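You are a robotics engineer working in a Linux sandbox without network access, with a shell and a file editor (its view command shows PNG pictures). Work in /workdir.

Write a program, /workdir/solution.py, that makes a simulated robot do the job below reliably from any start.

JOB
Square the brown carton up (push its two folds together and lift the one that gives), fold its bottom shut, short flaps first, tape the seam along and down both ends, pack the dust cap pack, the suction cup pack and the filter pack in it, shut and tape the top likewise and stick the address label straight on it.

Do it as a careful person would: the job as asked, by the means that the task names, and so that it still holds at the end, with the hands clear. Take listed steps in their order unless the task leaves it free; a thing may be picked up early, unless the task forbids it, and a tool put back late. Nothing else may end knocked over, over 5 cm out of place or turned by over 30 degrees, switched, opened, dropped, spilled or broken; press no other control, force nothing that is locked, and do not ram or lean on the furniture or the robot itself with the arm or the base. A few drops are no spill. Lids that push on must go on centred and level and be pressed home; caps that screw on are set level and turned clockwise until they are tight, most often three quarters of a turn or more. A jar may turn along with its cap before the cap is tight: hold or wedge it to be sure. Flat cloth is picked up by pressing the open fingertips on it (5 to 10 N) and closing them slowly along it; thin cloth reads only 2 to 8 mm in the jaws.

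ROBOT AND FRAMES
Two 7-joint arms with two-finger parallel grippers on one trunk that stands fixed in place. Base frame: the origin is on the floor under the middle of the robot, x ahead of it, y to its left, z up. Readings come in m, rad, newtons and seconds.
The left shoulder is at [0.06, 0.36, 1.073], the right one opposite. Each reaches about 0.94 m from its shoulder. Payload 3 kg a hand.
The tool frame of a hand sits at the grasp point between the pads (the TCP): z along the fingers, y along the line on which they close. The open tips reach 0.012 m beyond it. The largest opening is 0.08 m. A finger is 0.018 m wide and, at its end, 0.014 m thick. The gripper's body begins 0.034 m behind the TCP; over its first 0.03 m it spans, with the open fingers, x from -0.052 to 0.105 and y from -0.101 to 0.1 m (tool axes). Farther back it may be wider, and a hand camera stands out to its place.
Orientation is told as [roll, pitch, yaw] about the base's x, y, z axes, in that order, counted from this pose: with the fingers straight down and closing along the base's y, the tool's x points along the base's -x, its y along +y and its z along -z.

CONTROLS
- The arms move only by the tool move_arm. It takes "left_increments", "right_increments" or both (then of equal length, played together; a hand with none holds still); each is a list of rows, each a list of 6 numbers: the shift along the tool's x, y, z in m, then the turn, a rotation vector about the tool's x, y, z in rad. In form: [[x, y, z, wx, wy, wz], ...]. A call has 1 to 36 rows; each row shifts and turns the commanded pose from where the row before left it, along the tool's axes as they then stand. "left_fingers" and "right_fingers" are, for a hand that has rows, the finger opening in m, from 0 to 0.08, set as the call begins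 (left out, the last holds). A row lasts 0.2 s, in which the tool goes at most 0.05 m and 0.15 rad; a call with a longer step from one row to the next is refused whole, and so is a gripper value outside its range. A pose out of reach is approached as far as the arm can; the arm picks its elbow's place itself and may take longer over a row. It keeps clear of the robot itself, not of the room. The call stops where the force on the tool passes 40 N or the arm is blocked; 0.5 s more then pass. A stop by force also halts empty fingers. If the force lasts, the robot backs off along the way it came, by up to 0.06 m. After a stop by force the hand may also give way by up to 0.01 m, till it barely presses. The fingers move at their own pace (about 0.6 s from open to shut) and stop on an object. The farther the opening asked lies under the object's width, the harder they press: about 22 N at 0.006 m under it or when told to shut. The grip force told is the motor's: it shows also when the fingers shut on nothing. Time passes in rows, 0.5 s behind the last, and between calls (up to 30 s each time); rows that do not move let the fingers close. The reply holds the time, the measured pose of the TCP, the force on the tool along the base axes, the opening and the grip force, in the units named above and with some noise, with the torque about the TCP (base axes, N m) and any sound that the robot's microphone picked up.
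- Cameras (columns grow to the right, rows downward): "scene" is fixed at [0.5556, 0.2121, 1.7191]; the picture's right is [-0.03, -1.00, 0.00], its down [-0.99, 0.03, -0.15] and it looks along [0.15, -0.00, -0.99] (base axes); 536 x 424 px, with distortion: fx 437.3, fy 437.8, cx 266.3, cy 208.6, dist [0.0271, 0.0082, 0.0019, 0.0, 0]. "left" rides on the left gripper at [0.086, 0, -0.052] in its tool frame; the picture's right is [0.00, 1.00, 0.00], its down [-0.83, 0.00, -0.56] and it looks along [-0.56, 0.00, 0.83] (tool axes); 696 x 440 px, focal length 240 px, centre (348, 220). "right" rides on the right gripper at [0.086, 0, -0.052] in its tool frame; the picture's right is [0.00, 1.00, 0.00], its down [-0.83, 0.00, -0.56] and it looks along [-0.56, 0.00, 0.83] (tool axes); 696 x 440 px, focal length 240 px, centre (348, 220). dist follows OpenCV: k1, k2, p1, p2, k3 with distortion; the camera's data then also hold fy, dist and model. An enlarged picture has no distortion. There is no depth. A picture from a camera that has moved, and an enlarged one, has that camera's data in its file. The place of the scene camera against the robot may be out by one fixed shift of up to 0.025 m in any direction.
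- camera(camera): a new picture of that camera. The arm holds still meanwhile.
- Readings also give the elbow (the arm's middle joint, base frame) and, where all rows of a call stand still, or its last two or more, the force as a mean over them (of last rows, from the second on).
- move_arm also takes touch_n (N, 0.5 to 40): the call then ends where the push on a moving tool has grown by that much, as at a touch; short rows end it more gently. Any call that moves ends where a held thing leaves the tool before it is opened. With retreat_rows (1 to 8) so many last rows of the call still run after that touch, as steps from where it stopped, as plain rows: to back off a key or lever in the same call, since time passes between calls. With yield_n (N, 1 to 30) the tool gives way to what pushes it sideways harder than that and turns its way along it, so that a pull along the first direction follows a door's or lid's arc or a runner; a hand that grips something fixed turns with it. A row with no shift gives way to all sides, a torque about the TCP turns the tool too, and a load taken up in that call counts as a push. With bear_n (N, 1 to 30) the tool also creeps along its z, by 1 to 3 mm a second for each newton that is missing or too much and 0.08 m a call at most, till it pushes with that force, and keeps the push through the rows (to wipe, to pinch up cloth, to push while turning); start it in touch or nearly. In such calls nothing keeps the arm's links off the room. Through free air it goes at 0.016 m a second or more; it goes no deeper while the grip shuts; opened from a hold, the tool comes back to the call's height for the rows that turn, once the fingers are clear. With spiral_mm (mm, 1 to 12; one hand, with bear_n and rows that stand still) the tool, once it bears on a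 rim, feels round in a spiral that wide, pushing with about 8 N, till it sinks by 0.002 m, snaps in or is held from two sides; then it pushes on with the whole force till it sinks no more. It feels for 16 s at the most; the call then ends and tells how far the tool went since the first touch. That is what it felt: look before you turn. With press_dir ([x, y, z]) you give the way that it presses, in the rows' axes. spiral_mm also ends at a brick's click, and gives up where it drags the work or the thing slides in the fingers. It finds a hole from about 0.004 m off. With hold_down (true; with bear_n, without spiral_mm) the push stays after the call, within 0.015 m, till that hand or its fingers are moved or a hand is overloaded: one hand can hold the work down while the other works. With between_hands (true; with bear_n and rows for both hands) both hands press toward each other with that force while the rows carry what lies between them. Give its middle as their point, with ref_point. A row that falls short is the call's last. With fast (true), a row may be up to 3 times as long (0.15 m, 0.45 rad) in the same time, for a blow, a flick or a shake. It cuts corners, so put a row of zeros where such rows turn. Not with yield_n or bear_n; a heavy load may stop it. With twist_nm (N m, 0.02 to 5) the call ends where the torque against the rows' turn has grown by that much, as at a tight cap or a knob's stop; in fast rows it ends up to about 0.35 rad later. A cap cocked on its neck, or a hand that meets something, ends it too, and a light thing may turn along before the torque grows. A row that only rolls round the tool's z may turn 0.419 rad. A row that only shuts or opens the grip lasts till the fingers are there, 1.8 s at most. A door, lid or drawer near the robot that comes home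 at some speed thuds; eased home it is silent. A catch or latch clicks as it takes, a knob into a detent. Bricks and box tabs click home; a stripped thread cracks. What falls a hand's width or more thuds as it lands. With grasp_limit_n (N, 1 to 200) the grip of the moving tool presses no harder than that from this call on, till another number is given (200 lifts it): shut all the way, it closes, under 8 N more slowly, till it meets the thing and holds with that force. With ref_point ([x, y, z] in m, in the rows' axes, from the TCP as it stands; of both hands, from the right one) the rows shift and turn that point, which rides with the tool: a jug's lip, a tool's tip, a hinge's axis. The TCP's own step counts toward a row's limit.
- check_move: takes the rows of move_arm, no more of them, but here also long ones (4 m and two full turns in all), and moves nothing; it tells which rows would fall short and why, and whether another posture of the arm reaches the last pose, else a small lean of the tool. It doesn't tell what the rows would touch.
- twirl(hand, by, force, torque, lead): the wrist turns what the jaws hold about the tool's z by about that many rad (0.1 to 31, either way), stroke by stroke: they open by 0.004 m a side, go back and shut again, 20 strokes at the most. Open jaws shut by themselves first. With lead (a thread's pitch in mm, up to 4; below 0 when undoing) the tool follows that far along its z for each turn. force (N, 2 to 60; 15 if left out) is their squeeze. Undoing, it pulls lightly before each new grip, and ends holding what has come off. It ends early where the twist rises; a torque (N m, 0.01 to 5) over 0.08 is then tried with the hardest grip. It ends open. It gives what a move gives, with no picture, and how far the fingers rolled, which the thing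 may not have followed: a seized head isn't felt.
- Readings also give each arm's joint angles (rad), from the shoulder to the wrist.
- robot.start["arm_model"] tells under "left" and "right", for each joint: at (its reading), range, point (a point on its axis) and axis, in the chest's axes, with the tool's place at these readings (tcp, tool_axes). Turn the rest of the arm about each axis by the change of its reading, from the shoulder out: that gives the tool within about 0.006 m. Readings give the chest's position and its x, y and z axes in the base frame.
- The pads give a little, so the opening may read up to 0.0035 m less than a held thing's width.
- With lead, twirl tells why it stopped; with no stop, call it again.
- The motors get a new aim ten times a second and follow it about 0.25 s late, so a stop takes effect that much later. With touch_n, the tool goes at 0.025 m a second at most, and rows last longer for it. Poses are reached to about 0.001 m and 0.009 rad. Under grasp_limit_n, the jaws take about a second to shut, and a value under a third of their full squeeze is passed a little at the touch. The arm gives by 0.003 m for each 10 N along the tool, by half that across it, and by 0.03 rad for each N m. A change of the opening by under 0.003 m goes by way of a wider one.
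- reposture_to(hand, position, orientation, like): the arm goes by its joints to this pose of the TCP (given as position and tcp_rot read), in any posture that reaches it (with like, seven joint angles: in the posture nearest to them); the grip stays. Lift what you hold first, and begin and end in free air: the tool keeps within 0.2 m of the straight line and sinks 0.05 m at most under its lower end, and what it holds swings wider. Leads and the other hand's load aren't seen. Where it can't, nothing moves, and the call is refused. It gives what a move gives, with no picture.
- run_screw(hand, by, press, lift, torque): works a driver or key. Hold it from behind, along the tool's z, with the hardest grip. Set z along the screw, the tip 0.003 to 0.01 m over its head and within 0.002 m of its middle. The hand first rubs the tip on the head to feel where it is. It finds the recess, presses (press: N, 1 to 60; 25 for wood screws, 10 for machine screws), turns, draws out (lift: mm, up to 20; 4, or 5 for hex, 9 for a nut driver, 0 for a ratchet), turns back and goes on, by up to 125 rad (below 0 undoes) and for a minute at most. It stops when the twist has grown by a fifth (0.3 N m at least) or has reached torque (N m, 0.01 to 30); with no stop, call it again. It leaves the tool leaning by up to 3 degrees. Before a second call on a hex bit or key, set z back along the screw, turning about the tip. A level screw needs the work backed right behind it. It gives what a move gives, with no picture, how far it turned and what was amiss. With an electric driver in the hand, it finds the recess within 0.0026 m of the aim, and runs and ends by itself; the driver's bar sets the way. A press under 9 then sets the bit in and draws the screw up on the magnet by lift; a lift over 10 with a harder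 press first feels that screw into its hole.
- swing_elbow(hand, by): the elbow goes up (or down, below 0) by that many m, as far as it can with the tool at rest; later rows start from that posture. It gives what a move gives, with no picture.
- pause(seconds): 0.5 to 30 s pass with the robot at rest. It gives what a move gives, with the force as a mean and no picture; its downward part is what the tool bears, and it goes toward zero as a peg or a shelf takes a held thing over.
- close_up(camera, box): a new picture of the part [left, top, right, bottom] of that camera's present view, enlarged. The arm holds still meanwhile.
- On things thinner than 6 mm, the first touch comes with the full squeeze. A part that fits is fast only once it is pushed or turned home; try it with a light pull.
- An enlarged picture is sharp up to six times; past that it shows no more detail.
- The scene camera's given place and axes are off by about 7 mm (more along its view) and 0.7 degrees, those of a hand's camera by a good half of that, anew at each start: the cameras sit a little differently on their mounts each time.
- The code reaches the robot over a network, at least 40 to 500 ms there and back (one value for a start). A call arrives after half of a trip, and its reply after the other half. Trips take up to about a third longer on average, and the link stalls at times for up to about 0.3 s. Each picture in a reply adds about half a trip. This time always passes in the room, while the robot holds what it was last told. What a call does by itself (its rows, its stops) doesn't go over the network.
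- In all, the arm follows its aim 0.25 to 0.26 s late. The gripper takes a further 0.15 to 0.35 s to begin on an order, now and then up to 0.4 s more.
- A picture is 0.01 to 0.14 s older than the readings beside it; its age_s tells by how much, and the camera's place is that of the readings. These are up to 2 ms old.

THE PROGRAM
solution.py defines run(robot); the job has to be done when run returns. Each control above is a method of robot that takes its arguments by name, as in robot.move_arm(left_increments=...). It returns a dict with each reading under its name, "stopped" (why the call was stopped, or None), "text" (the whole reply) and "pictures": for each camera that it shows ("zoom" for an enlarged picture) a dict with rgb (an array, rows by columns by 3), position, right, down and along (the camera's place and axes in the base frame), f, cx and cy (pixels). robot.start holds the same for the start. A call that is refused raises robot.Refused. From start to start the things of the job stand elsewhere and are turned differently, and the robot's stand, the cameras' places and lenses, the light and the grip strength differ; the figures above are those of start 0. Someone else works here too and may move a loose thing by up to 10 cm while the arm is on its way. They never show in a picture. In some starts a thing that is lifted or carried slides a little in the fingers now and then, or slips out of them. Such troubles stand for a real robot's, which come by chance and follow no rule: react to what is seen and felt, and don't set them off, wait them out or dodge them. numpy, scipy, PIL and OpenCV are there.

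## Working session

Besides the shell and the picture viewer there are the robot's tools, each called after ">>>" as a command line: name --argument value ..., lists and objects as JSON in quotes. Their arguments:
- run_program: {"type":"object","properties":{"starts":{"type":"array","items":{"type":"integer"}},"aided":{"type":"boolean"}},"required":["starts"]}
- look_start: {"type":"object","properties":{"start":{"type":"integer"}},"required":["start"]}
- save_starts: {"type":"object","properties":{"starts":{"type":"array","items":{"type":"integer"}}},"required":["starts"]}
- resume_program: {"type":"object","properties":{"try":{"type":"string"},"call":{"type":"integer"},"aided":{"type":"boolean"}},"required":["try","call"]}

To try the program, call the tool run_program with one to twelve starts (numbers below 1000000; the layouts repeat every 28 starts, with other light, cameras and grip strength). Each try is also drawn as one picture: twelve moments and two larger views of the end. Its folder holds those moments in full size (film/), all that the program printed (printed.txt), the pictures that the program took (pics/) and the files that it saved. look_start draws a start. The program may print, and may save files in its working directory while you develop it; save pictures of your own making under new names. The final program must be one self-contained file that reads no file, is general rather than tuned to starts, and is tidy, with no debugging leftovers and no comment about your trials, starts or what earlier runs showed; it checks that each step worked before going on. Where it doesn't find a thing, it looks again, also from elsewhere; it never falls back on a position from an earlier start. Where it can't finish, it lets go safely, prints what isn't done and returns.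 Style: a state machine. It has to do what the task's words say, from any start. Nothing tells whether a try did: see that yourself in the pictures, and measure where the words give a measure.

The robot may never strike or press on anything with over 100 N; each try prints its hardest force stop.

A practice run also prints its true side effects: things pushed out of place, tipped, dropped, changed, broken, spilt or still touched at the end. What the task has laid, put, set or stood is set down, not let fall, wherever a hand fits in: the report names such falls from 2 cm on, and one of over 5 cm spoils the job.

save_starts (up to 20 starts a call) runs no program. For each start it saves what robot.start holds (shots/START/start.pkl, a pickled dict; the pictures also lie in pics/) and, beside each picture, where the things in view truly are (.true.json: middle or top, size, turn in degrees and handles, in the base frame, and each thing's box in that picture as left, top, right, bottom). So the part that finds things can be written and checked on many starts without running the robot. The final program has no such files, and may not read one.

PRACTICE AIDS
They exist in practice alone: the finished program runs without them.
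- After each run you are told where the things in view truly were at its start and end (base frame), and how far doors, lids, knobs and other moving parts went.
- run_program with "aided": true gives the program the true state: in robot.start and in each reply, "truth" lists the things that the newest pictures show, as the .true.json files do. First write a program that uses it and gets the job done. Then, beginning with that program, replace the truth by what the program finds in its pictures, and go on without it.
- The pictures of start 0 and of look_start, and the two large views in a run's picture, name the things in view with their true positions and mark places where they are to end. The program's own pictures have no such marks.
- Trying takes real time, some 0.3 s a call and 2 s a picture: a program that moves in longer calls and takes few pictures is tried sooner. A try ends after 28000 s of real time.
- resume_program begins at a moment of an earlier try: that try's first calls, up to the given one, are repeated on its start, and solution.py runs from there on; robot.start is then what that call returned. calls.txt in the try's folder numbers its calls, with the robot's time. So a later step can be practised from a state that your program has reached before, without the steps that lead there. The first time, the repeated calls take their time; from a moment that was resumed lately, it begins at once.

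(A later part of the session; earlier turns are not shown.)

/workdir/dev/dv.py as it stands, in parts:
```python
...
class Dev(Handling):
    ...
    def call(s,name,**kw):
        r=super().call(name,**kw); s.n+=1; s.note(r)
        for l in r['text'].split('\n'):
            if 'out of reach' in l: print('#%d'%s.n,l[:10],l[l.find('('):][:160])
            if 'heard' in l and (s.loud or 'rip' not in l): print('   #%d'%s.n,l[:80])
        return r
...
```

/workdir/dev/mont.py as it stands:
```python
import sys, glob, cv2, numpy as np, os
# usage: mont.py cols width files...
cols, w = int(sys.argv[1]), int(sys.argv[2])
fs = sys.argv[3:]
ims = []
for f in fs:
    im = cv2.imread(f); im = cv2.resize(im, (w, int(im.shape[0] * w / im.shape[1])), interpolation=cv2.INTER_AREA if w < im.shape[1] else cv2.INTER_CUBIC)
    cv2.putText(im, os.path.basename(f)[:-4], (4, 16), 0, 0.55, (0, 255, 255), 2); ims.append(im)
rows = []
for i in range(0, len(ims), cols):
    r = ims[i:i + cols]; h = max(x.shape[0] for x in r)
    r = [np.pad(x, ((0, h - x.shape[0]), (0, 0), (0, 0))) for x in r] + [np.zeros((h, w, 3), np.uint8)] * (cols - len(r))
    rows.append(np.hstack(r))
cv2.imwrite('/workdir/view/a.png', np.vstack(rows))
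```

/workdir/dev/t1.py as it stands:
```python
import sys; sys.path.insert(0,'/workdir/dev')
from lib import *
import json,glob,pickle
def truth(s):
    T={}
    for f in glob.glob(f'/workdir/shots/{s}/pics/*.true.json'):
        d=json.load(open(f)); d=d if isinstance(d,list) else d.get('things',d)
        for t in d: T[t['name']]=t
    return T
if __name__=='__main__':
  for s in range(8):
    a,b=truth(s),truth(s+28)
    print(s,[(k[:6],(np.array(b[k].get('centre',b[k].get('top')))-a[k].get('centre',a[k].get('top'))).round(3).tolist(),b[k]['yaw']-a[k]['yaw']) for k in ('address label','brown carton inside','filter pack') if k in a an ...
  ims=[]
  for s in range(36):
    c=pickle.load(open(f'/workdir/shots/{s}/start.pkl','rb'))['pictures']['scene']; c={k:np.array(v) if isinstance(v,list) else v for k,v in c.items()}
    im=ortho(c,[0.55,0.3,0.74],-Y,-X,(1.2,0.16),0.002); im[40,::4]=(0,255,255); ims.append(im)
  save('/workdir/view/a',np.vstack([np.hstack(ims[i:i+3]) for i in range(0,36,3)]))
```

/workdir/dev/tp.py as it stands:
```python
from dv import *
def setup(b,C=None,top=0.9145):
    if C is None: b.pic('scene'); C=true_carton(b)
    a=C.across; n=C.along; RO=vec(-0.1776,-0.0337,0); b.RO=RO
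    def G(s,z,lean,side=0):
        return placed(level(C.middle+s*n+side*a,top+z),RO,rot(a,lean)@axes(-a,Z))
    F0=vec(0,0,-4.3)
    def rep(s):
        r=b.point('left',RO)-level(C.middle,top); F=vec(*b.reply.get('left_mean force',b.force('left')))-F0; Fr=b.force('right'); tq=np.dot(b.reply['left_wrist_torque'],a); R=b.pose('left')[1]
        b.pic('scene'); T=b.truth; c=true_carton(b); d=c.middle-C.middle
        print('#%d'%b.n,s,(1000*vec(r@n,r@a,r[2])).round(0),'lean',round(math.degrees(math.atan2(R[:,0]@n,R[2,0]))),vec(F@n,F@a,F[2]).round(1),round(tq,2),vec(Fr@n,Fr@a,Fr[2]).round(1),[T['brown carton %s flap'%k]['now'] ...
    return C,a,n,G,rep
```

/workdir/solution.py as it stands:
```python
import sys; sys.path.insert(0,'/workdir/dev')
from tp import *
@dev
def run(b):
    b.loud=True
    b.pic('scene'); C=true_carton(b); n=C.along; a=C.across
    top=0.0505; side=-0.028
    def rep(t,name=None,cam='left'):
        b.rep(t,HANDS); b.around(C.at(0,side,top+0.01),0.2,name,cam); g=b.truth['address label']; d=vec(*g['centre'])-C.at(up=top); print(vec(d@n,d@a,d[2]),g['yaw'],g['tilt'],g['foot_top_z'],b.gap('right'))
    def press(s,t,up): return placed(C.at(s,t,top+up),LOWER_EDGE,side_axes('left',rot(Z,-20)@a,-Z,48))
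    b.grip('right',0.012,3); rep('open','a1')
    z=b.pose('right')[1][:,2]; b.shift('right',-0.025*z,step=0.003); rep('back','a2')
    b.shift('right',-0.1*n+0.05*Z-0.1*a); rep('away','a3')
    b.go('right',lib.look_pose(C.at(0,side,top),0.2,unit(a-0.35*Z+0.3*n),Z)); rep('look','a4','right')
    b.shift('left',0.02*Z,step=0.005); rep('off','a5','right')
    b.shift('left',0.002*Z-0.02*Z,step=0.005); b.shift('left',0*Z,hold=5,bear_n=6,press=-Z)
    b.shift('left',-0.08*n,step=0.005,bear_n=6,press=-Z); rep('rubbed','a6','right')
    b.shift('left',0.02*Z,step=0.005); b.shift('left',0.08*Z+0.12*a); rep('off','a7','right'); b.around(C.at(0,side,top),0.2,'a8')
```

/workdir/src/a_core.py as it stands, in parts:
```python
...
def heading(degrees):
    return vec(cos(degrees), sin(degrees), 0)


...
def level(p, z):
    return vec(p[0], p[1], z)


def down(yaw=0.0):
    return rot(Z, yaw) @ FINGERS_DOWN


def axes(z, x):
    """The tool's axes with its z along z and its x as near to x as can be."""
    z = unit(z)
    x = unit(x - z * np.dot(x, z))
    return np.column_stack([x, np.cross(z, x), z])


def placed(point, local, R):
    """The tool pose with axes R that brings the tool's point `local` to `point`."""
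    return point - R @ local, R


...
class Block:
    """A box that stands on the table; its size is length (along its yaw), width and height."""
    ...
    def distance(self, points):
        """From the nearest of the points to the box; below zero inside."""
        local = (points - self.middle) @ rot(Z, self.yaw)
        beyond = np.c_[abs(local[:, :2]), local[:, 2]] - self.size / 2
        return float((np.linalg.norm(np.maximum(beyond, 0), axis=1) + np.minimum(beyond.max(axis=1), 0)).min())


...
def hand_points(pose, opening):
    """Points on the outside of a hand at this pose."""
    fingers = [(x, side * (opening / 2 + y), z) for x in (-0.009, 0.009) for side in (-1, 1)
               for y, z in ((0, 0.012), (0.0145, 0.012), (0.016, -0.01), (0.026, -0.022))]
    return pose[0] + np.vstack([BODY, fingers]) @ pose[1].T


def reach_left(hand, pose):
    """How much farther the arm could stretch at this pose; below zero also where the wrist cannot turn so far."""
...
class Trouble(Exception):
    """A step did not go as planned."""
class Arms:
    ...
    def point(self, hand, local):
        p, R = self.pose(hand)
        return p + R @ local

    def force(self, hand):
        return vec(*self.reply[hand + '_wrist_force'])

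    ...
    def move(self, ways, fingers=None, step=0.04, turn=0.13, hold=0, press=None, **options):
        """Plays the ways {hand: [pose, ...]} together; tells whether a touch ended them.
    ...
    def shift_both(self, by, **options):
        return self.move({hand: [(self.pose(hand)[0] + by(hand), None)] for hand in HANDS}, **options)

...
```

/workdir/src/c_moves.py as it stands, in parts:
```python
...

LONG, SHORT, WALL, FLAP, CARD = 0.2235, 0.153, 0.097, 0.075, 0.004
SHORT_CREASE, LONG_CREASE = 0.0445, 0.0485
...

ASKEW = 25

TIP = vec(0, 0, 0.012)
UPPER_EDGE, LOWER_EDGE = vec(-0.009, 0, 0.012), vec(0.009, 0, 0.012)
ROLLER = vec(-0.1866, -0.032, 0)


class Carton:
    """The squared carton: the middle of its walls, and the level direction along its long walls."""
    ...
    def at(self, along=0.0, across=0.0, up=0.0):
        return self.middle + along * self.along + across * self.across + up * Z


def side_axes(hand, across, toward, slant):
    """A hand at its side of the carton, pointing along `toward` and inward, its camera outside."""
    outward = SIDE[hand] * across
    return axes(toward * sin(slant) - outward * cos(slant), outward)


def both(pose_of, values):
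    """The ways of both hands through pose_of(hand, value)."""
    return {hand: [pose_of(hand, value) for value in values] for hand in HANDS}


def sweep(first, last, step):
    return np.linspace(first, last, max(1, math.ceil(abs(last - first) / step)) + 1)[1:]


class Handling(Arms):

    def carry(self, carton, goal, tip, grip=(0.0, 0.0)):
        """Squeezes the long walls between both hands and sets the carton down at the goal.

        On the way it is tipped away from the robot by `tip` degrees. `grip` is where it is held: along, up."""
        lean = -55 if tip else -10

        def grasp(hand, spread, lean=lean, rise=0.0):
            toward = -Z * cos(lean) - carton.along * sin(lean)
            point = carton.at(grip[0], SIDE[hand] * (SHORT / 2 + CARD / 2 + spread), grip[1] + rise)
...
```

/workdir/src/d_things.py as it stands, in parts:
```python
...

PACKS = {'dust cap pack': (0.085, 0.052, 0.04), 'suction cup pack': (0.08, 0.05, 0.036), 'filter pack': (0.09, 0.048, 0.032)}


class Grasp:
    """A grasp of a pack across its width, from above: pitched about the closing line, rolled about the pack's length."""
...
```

View /workdir/start0/pics/000_scene.png

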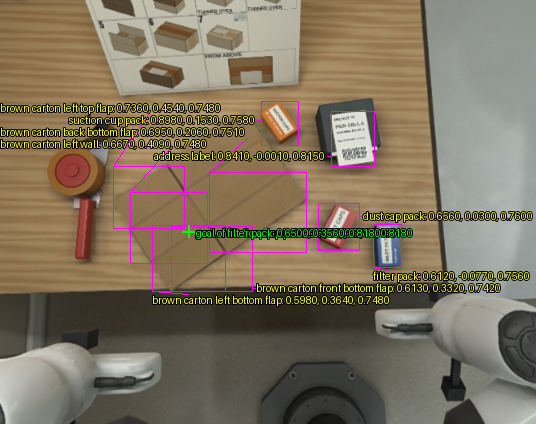

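```bash
cd /workdir; python3 dev/mont.py 2 696 shots/0/pics/000_left.png shots/0/pics/000_right.png shots/3/pics/000_left.png shots/7/pics/000_right.png; cat shots/0/pics/000_left.json; cat shots/3/pics/000_left.json; cat last.sh; cat dev/kin.py | head -60
```

```text
{"position": [0.3528, 0.4354, 1.1228], "right": [0.001, 1.0, 0.0014], "down": [0.8268, -0.0017, 0.5625], "along": [0.5625, 0.0005, -0.8268], "f": 240.1, "cx": 348.0, "cy": 220.0, "age_s": 0.044}{"position": [0.3595, 0.3523, 1.0738], "right": [-0.0013, 1.0, -0.0012], "down": [0.8273, 0.0018, 0.5618], "along": [0.5618, -0.0002, -0.8273], "f": 240.1, "cx": 348.0, "cy": 220.0, "age_s": 0.043}#!/bin/bash
# prints the newest run's log and makes a montage of its own pictures
d=$(ls -d /workdir/runs/* | sort | tail -1); echo $d; cut -c1-${W:-260} $d/printed.txt | tail -${N:-60}
fs=$(ls $d/*.png | grep -v film.png); [ -n "$fs" ] && python3 /workdir/dev/mont.py ${1:-3} ${2:-600} $fs
import numpy as np, pickle
from lib import *
def rodr(a, t):
    c, s = math.cos(t), math.sin(t); x, y, z = a; C = 1 - c
    return np.array([[c+x*x*C, x*y*C-z*s, x*z*C+y*s],[y*x*C+z*s, c+y*y*C, y*z*C-x*s],[z*x*C-y*s, z*y*C+x*s, c+z*z*C]])
class Kin:
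    def __init__(s, start, h):
        m = start['arm_model'][h]; s.at = np.array(m['at']); s.lo, s.hi = np.array(m['range']).T
        o = np.array(start['chest position']); s.pts = np.array(m['point']) + o
        s.ax = np.array([unit(a) for a in m['axis']]); s.tcp = np.array(m['tcp']) + o
        U, _, V = np.linalg.svd(np.array(m['tool_axes']).T); s.R = U @ V
    def fk(s, q):
        R = np.eye(3); t = np.zeros(3); P = []; Ax = []
        for i in range(7):
            p = R @ s.pts[i] + t; a = R @ s.ax[i]; P.append(p); Ax.append(a)
            Q = rodr(a, q[i] - s.at[i]); R = Q @ R; t = Q @ (t - p) + p
        return R @ s.tcp + t, R @ s.R, np.array(P), np.array(Ax)
    def ik(s, p, R, q, n=80, center=0.0):
        q = np.array(q, float)
        for it in range(n):
            p0, R1, P, Ax = s.fk(q)
            e = np.r_[p - p0, 0.3 * cv2.Rodrigues(R @ R1.T)[0].ravel()]
            if np.linalg.norm(e) < 3e-4 and (not center or it > n // 2): break
            J = np.vstack([np.cross(Ax, p0 - P).T, 0.3 * Ax.T])
            free = np.ones(7)
            for _ in range(2):
                Jf = J * free; Ji = Jf.T @ np.linalg.inv(Jf @ Jf.T + 1e-4 * np.eye(6)); dq = Ji @ e
                if center and it < n // 2:
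                    g = -center * ((2 * q - s.lo - s.hi) / (s.hi - s.lo)) ** 5; dq += (np.eye(7) - Ji @ Jf) @ (g * free)
                hit = ((q + dq < s.lo) & (q <= s.lo + 1e-6)) | ((q + dq > s.hi) & (q >= s.hi - 1e-6))
                if not hit.any(): break
                free[hit] = 0
            dq *= min(1, 0.3 / max(1e-9, abs(dq).max()))
            q = np.clip(q + dq, s.lo, s.hi)
        return q, np.linalg.norm(e)
    def margin(s, q): return min((q - s.lo).min(), (s.hi - q).min())
    def solve(s, p, R, tries=25, seed=0):
        rng = np.random.default_rng(seed); out = []
        for k in range(tries):
            q0 = s.at.copy() if k == 0 else np.clip(s.at + rng.normal(size=7) * [.6, .5, .7, .5, 1.2, .7, 1.5], s.lo, s.hi)
            q, e = s.ik(np.array(p, float), R, q0, center=0.5)
            if e < 1e-3:
                P = s.fk(q)[2]
                if P[3, 2] > 0.9: out.append((s.margin(q), q, P[3], P[4]))
        return sorted(out, key=lambda o: -o[0])
def arms():
    st = pickle.load(open('/workdir/shots/0/start.pkl', 'rb'))
    return {h: Kin(st, h) for h in ('left', 'right')}
if __name__ == '__main__':
    K = arms()
    for h in K: print(K[h].fk(K[h].at)[:2])
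    st = pickle.load(open('/workdir/shots/2/start.pkl', 'rb'))
    for h in K: print(K[h].fk(np.array(st[h + '_joint angles']))[:2], st[h + '_position'])
    for p, R in [([0.65,0.33,1.05],frame([1,0,-0.1],x=[0,0,1])), ([0.72,0.33,1.05],rot(Y,-35)@R0), ([0.72,0.66,0.88],down(0)), ([0.75,0.55,0.87],down(60))]:
        print(K['left'].solve(p, R)[:1])
```

View /workdir/view/a.png

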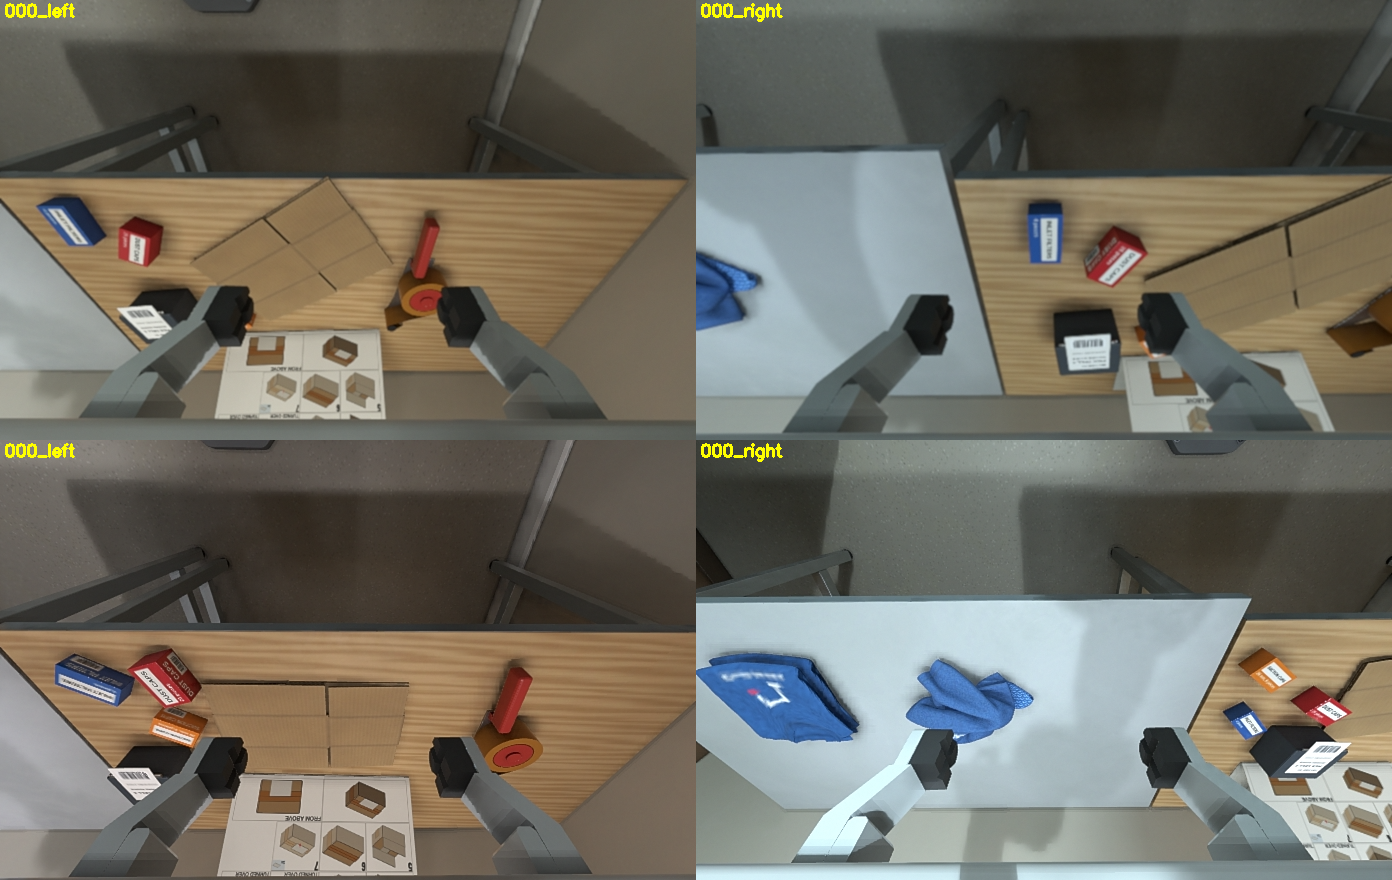

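```bash
cd /workdir; cat > dev/lays.py <<'E'
from dv import *
from t1 import truth
def layout(s):
    T=truth(s); L=dict(edge=0.58 if s%28 in(5,8) else 0.53, right=-0.15 if s%28 in(5,8) else -0.20)
    t=T['brown carton inside']; e=heading(t['yaw']); n=np.cross(Z,e); c=level(vec(*t['top'])+0.042*n,0.74)
    L['flat']=Block(c+0.075*e,t['yaw'],(0.37,0.246,0.011))
    L['packs']={k:Block(T[k]['centre'],T[k]['yaw'],PACKS[k]) for k in PACKS}
    t=T['address label']; v=heading(t['yaw']+90); L['label']=vec(*t['centre']),t['yaw']+90
    L['feeder']=Block(vec(*t['centre'])+0.026*v,t['yaw']+90,(0.118,0.12,0.075))
    t=T.get('red tape gun'); L['gun']=Block(t['centre'],t['yaw'],(0.307,0.125,0.058)) if t else None
    L['T']=T
    return L
if __name__=='__main__':
  for s in range(28):
    L=layout(s); f=L['flat']; p,y=L['label']; v=heading(y)
    R=axes(v*cos(30)-Z*sin(30),-np.cross(Z,v)); P=placed(p-0.015*v+0.002*Z,vec(0,0,.031),R)
    C=Block((L['edge']+.095,.19 if L['edge']<.55 else .15,0),32,(.2275,.157,.101))
    d=min(C.distance(hand_points((P[0]-k*v,R),.056)) for k in (0,.03))
    lf=L['T'].get('carton leaflet',{})
    print(s,'flat',f.middle[:2].round(2),f.yaw,'label',p[:2],y,'clear %.3f reach %.3f'%(d,reach_left('right',P)),'gun',L['gun'] and (L['gun'].middle[:2],L['gun'].yaw),'leaf',lf.get('centre'),lf.get('yaw'))
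  print(lf, L['T'].keys())
E
cd dev; python3 lays.py
```

```text
0 flat [0.73 0.32] -57.0 label [ 0.841 -0.001] 7.0 clear 0.079 reach 0.089 gun None leaf None None
1 flat [0.66 0.28] -93.0 label [ 0.85 -0.05] -2.0 clear 0.098 reach 0.097 gun None leaf None None
2 flat [0.75 0.3 ] -80.0 label [ 0.866 -0.019] 19.0 clear 0.140 reach 0.072 gun (array([0.767, 0.662]), -19.0) leaf None None
3 flat [0.75 0.28] -91.0 label [ 0.833 -0.049] 0.0 clear 0.094 reach 0.113 gun None leaf None None
4 flat [0.72 0.3 ] -90.0 label [ 0.855 -0.005] 0.0 clear 0.069 reach 0.076 gun None leaf None None
5 flat [0.72 0.31] -107.0 label [0.898 0.046] 21.0 clear 0.049 reach 0.019 gun None leaf None None
6 flat [0.65 0.25] -89.0 label [0.863 0.02 ] 6.0 clear 0.070 reach 0.061 gun None leaf None None
7 flat [0.7  0.27] -78.0 label [0.837 0.048] -3.0 clear 0.006 reach 0.063 gun None leaf None None
8 flat [0.74 0.36] -70.0 label [0.912 0.062] 5.0 clear -0.003 reach -0.000 gun None leaf None None
9 flat [0.7  0.33] -66.0 label [ 0.888 -0.02 ] -5.0 clear 0.085 reach 0.049 gun None leaf None None
10 flat [0.65 0.28] -89.0 label [0.866 0.04 ] 5.0 clear 0.051 reach 0.049 gun None leaf None None
11 flat [0.73 0.33] -122.0 label [ 0.855 -0.005] 0.0 clear 0.069 reach 0.076 gun None leaf None None
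12 flat [0.72 0.3 ] -90.0 label [ 0.855 -0.005] 0.0 clear 0.069 reach 0.076 gun None leaf None None
13 flat [0.73 0.28] -98.0 label [0.866 0.   ] -7.0 clear 0.051 reach 0.057 gun (array([0.728, 0.599]), 0.0) leaf None None
14 flat [0.65 0.29] -90.0 label [ 0.881 -0.023] -24.0 clear 0.042 reach 0.025 gun None leaf None None
15 flat [0.72 0.3 ] -90.0 label [ 0.855 -0.005] 0.0 clear 0.069 reach 0.076 gun None leaf None None
16 flat [0.73 0.26] -128.0 label [0.851 0.021] 1.0 clear 0.047 reach 0.068 gun None leaf None None
17 flat [0.63 0.35] -84.0 label [ 0.851 -0.009] 25.0 clear 0.139 reach 0.081 gun None leaf None None
18 flat [0.72 0.3 ] -90.0 label [ 0.855 -0.005] 0.0 clear 0.069 reach 0.076 gun None leaf None None
19 flat [0.73 0.26] -100.0 label [ 0.885 -0.027] -7.0 clear 0.084 reach 0.053 gun None leaf None None
20 flat [0.74 0.31] -103.0 label [ 0.841 -0.066] -10.0 clear 0.086 reach 0.105 gun (array([0.723, 0.615]), -2.0) leaf None None
21 flat [0.71 0.33] -102.0 label [ 0.878 -0.017] 16.0 clear 0.138 reach 0.062 gun None leaf None None
22 flat [0.73 0.29] -79.0 label [ 0.843 -0.011] 20.0 clear 0.124 reach 0.089 gun None leaf None None
23 flat [0.66 0.23] -94.0 label [0.818 0.03 ] -15.0 clear -0.019 reach 0.068 gun None leaf None None
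24 flat [0.75 0.29] -118.0 label [0.853 0.016] 4.0 clear 0.062 reach 0.070 gun None leaf None None
25 flat [0.71 0.33] -94.0 label [ 0.855 -0.005] 0.0 clear 0.069 reach 0.076 gun None leaf None None
26 flat [0.72 0.3 ] -90.0 label [ 0.855 -0.005] 0.0 clear 0.069 reach 0.076 gun None leaf None None
27 flat [0.75 0.27] -89.0 label [ 0.894 -0.008] -7.0 clear 0.072 reach 0.037 gun None leaf None None
{} dict_keys(['dust cap pack', 'brown carton inside', 'suction cup pack', 'filter pack', 'address label', 'brown carton left bottom flap', 'brown carton front bottom flap', 'brown carton back bottom flap', 'brown carton left wall', 'brown carton right bottom flap', 'brown carton back wall', 'brown carton right wall', 'brown carton left top flap', 'brown carton front top flap', 'brown carton back top flap'])
```

```bash
cd /workdir; python3 - <<'E'
import re
p='src/c_moves.py'; s=open(p).read()
old=s[s.index('LONG, SHORT'):s.index('def side_axes')]
new='''ASKEW = 25

TIP = vec(0, 0, 0.012)
UPPER_EDGE, LOWER_EDGE = vec(-0.009, 0, 0.012), vec(0.009, 0, 0.012)
INNER_EDGE = vec(0, 0.04, 0.0115)


'''
s=s.replace(old,new)
s=s.replace('''class Handling(Arms):

''','''class Handling(Sight):

    def drag(self, flat, goal):
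        """Slides the flat carton over the table under the left hand's fingertips."""
        def pose(share, up=0.0):
            yaw = flat.yaw + share * (goal.yaw - flat.yaw)
            middle = flat.middle + share * (goal.middle - flat.middle)
            return placed(level(middle + 0.025 * heading(yaw), TABLE + 0.01 + up), TIP, down(yaw + 90))

        self.go('left', pose(0, 0.1), pose(0, 0.015), fingers=0.08)
        self.shift('left', -0.025 * Z, step=0.002, touch_n=3)
        self.shift('left', 0 * Z, hold=5, bear_n=8, press=-Z)
        self.go('left', pose(1, self.pose('left')[0][2] - pose(0)[0][2]), step=0.006, turn=0.03, bear_n=8, press=-Z)
        self.rep('dragged', ['left'], True)
        self.shift('left', 0.03 * Z, step=0.01)

    def lifter(self, flat, point, tilt):
        """The left hand with the inside of its left fingertip at this point of the carton's left fold."""
        return placed(point, INNER_EDGE, rot(flat.across, -tilt) @ down(flat.yaw + 90))

    def push_open(self, flat):
        """Pushes the folds together and lifts the left one, until its long wall stands nearly upright."""
        def stop(out, up):
            return level(flat.at(FLAT[0] / 2 + out), TABLE + up), rot(flat.across, 42) @ down(flat.yaw)

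        def lifter(up):
            return self.lifter(flat, level(flat.at(-FLAT[0] / 2 - 0.012), TABLE + up), 10)

        self.move({'left': [lifter(0.1), lifter(0.012)], 'right': [stop(0.025, 0.15), stop(0.025, 0.025)]},
                  fingers={'left': 0.08, 'right': 0.04})
        for hand, up in (('left', 0.001), ('right', 0.003)):
            self.shift(hand, -0.018 * Z, step=0.001, touch_n=2)
            self.shift(hand, up * Z)
        self.shift_both(lambda h: (0.026 if h == 'left' else -0.011) * flat.along, step=0.003)
        angles = (0, 1, 3, 6, 9, 12, 15, 19, 24, 30, 38, 46, 54, 62, 70, 78)
        for first, last in zip(angles, angles[1:]):
            start = self.point('left', INNER_EDGE) - LONG * spoke(flat, first)
            push = self.force('left') @ spoke(flat, first)
            self.sq(first, push)
            if first > 20 and push < 1:
                raise Trouble('the fold slipped off the finger')
            inward = np.clip(0.0006 * (np.interp(last, [16, 28, 80], [20, 9, 7]) - push), -0.004, 0.004)
            self.go('left', *[self.lifter(flat, start + (LONG - inward * (a - first) / (last - first)) * spoke(flat, a),
                                          np.interp(a, [0, 30, 50, 85], [10, 20, 20, 4]))
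                              for a in sweep(first, last, min(2, (last - first) / 3))])
        self.shift('left', 0 * Z, hold=5, bear_n=8, press=-spoke(flat, 80))
        self.shift('right', 0.2 * flat.along + 0.2 * Z)

    def bend_walls(self, flat, farthest):
        """Bends the opened carton well past square and keeps it there, so that it springs back to square."""
        def swing(first, last, newtons):
            start = self.point('left', INNER_EDGE) - LONG * spoke(flat, first)
            bear = dict(hold=3, bear_n=newtons, press=-spoke(flat, (first + last) / 2)) if newtons else {}
            self.go('left', *[self.lifter(flat, start + LONG * spoke(flat, a), 4) for a in sweep(first, last, 1.5)], **bear)
            self.sq(last, self.force('left'))

        for first, last in ((83, 95), (95, 107), (107, 116), (116, 124)):
            swing(first, last, 6.5)
        swing(124, farthest, 0)
        self.call('pause', seconds=30)
        for first, last in ((farthest, 120), (120, 105), (105, 90)):
            swing(first, last, 3)
        self.shift('left', 0.012 * Z, step=0.001)
        self.shift('left', 0.08 * Z)

''')
s=s.replace('''def both(pose_of''','''def spoke(flat, angle):
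    """The direction from the flat carton's lower crease to its left fold, once that is lifted by the angle."""
    return Z * sin(angle) - flat.along * cos(angle)


def both(pose_of''')
open(p,'w').write(s)
E
cat > src/b_sight.py <<'E'


# ---------------------------------------------------------------- the things

LONG, SHORT, FLAP, CARD = 0.2235, 0.153, 0.075, 0.004
SHORT_CREASE, LONG_CREASE = 0.0445, 0.0485
FLAT = (0.37, 0.246, 0.011)
PACKS = {'dust cap pack': (0.085, 0.052, 0.04), 'suction cup pack': (0.08, 0.05, 0.036), 'filter pack': (0.09, 0.048, 0.032)}
GUN = (0.307, 0.125, 0.058)
LABEL, FEEDER = (0.114, 0.076, 0.075), (0.118, 0.12, 0.075)

# How the squared carton can stand: the size of its hull, and the middle of its walls (along from the hull's, above the table).
TUBE = (0.247, 0.157, 0.2275), 0.0, 0.1135
UPENDED = (0.2275, 0.157, 0.247), 0.0, 0.1235
UPENDED_SHUT = (0.2275, 0.157, 0.174), 0.0, 0.1235
ON_END = (0.174, 0.157, 0.2275), 0.0365, 0.1135
UPRIGHT = (0.2275, 0.157, 0.174), 0.0, 0.0505
UPRIGHT_SHUT = (0.2275, 0.157, 0.101), 0.0, 0.0505


class Carton(Block):
    """The squared carton; its middle is that of its walls, and its long walls run along its yaw."""

    def __init__(self, middle, yaw, stance):
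        size, offset, height = self.stance = stance
        super().__init__(middle, yaw, size)
        self.hull = Block(self.at(-offset), yaw, size)
        self.middle = level(middle, TABLE + height)


# ---------------------------------------------------------------- seeing

class View:
    """A hand camera's picture."""

    def __init__(self, picture, shift):
        self.rgb = picture['rgb']
        self.position = vec(*picture['position']) + shift
        self.axes = np.column_stack([picture[key] for key in ('right', 'down', 'along')])
        self.focal, self.centre = picture['f'], vec(picture['cx'], picture['cy'])

    def pixels(self, points):
        local = (points - self.position) @ self.axes
        return self.focal * local[..., :2] / np.maximum(local[..., 2:], 1e-3) + self.centre


def corners(block, margin=0.0):
    half = block.size / 2 + margin
    return np.array([block.at(a * half[0], b * half[1], c * block.size[2] / 2) for a in (-1, 1) for b in (-1, 1) for c in (-1, 1)])


class Sight(Arms):

    def __init__(self, robot):
        super().__init__(robot)
        self.camera_shift = {hand: np.zeros(3) for hand in HANDS}

    def view(self, hand, points=None):
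        """A new picture from that hand, enlarged to the part that shows the points."""
        p, R = self.pose(hand)
        shift = R @ self.camera_shift[hand]
        if points is None:
            return View(self.call('camera', camera=hand)['pictures'][hand], shift)
        local = (points - p) @ R - CAMERA
        spots = 240 * (local @ CAMERA_AXES[:, :2]) / np.maximum(local @ CAMERA_AXES[:, 2:], 0.01) + PICTURE / 2
        half = PICTURE / 2 * np.clip((np.ptp(spots, axis=0) / PICTURE).max(), 1 / 6, 1)
        middle = np.clip((spots.min(axis=0) + spots.max(axis=0)) / 2, half, PICTURE - half)
        box = [int(v) for v in (*(middle - half), *(middle + half))]
        return View(self.call('close_up', camera=hand, box=box)['pictures']['zoom'], shift)


CAMERA = vec(0.086, 0, -0.052)
CAMERA_AXES = np.column_stack([Y, vec(-0.827, 0, -0.5625), vec(-0.5625, 0, 0.827)])
PICTURE = vec(696, 440)
E
python3 - <<'E'
p='/workdir/src/d_things.py'; s=open(p).read()
s=s.replace("PACKS = {'dust cap pack': (0.085, 0.052, 0.04), 'suction cup pack': (0.08, 0.05, 0.036), 'filter pack': (0.09, 0.048, 0.032)}\n\n\n","")
open(p,'w').write(s)
E
ls runs | tail -15; ls runs/065_start6 runs/065_start6/pics | head -40
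```

```text
061_start10
062_start10
063_start10
064_start10
065_start0
065_start1
065_start3
065_start5
065_start6
065_start7
066_start10
067_start10
068_start10
069_start10
070_start10
runs/065_start6:
calls.txt
film
film.png
pics
printed.txt
solution.py

runs/065_start6/pics:
000_left.json
000_left.png
000_right.json
000_right.png
000_scene.json
000_scene.png
002_left.json
002_left.png
004_left.json
004_left.png
008_left.json
008_left.png
010_left.json
010_left.png
013_left.json
013_left.png
016_left.json
016_left.png
019_left.json
019_left.png
```

```bash
cd /workdir; cat runs/065_start6/solution.py; cat runs/065_start6/printed.txt | cut -c1-200; python3 dev/mont.py 3 520 runs/065_start6/pics/0{02,04,08,10,13,16}_left.png runs/065_start3/pics/0{04,10,16}_left.png
```

```text
import sys; sys.path.insert(0,'/workdir/dev')
from dv import *
@dev
def run(b):
    b.go('left',(vec(0.68,0.6,1.02),down(0))); b.pic('left')
    g=b.truth['red tape gun']; c=vec(*g['centre']); yaw=g['yaw']; print(c,yaw)
    u=heading(yaw); gp=c-0.035*u-0.019*np.cross(Z,u)
    def rep(tag):
        T=vec(*b.reply['left_wrist_torque']); gf=b.reply['left_grip_force']
        b.pic('left'); g=b.truth['red tape gun']; p,R=b.pose('left'); print(tag,gf,(R.T@(g['centre']-p)).round(3),(R.T@(g['handles'][0]-p)).round(3),g['tilt'],(R.T@T).round(2))
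    b.go('left',(level(gp,.9),down(yaw)),(level(gp,.82),None),fingers=0.042); b.pic('left'); b.go('left',(level(gp,.769),None),step=0.02)
    b.grip('left',0.0,8); rep('shut'); b.shift('left',0.06*Z,step=0.015); rep('up')
    b.call('pause',seconds=5); rep('5s')
    b.go('left',(vec(0.55,0.5,1.12),axes(heading(-58),Z)),turn=0.1); rep('vertical')
    b.call('pause',seconds=10); rep('10s')
[0.754 0.618 0.769] -12.0
shut 30.1 [-0.036  0.017 -0.003] [ 0.057 -0.    -0.003] 0 [-0.2   0.3  -0.04]
up 30.0 [-0.036  0.017 -0.003] [ 0.057 -0.001 -0.003] 0 [0.02 0.23 0.01]
5s 30.2 [-0.037  0.017 -0.003] [ 0.057  0.001 -0.003] 0 [ 0.1   0.23 -0.02]
vertical 30.2 [-0.037  0.018 -0.   ] [ 0.057  0.    -0.006] 94 [ 0.01 -0.05  0.04]
10s 29.9 [-0.036  0.018 -0.   ] [ 0.057  0.    -0.007] 94 [-0.01 -0.01  0.1 ]
calls 15[ WARN:0@0.177] global loadsave.cpp:275 findDecoder imread_('runs/065_start3/pics/004_left.png'): can't open/read file: check file path/integrity
Traceback (most recent call last):
  File "/workdir/dev/mont.py", line 7, in <module>
    im = cv2.imread(f); im = cv2.resize(im, (w, int(im.shape[0] * w / im.shape[1])), interpolation=cv2.INTER_AREA if w < im.shape[1] else cv2.INTER_CUBIC)
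                                                    ^^^^^^^^
AttributeError: 'NoneType' object has no attribute 'shape'
```

View /workdir/view/a.png

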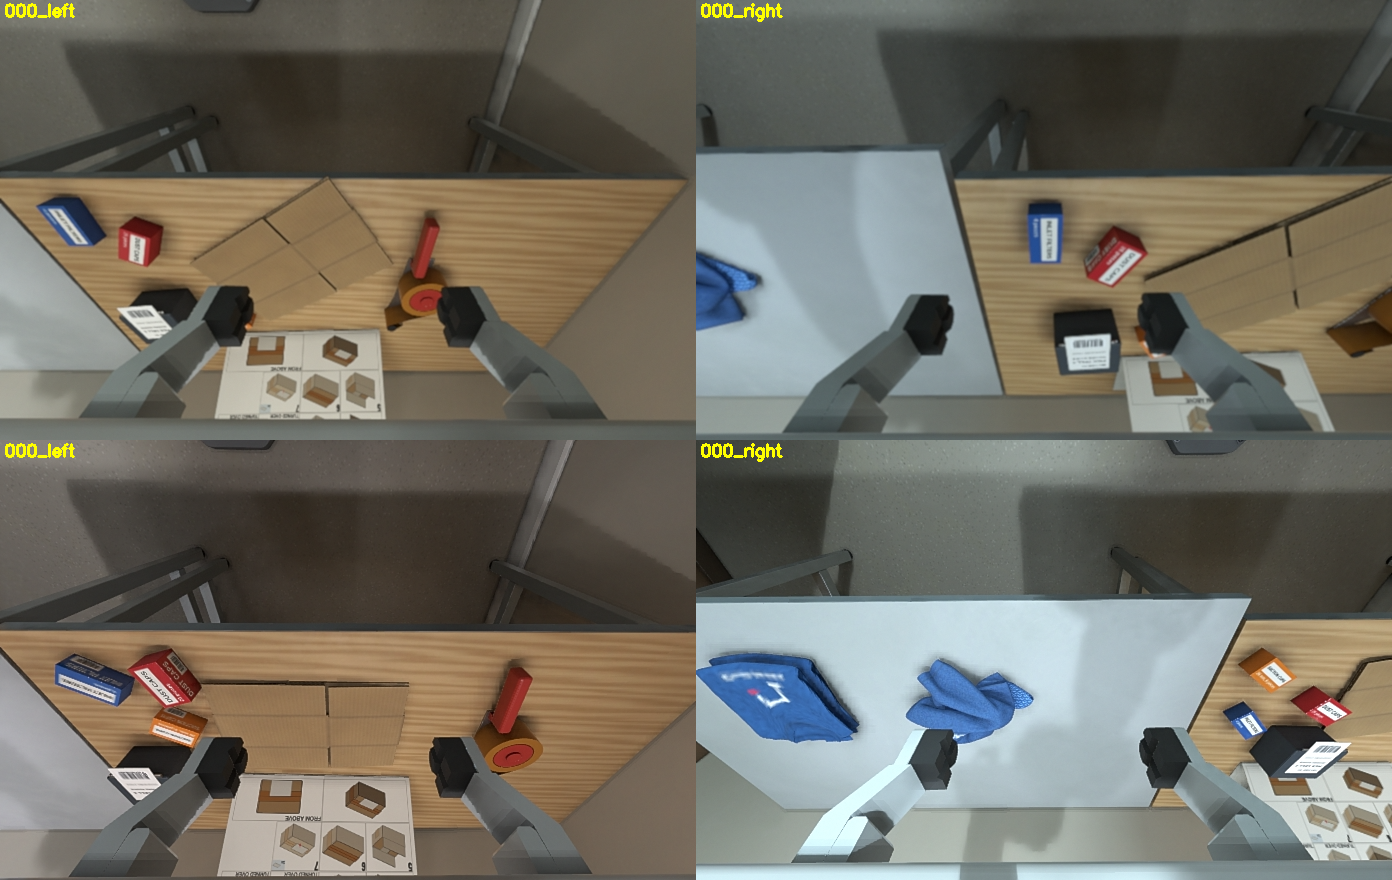

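```bash
cd /workdir; python3 dev/mont.py 3 520 runs/065_start6/pics/0{02,04,08,10,13,16}_left.png $(ls runs/065_start3/pics/*_left.png | sed -n '3p;5p;7p')
```

```text
(no output)
```

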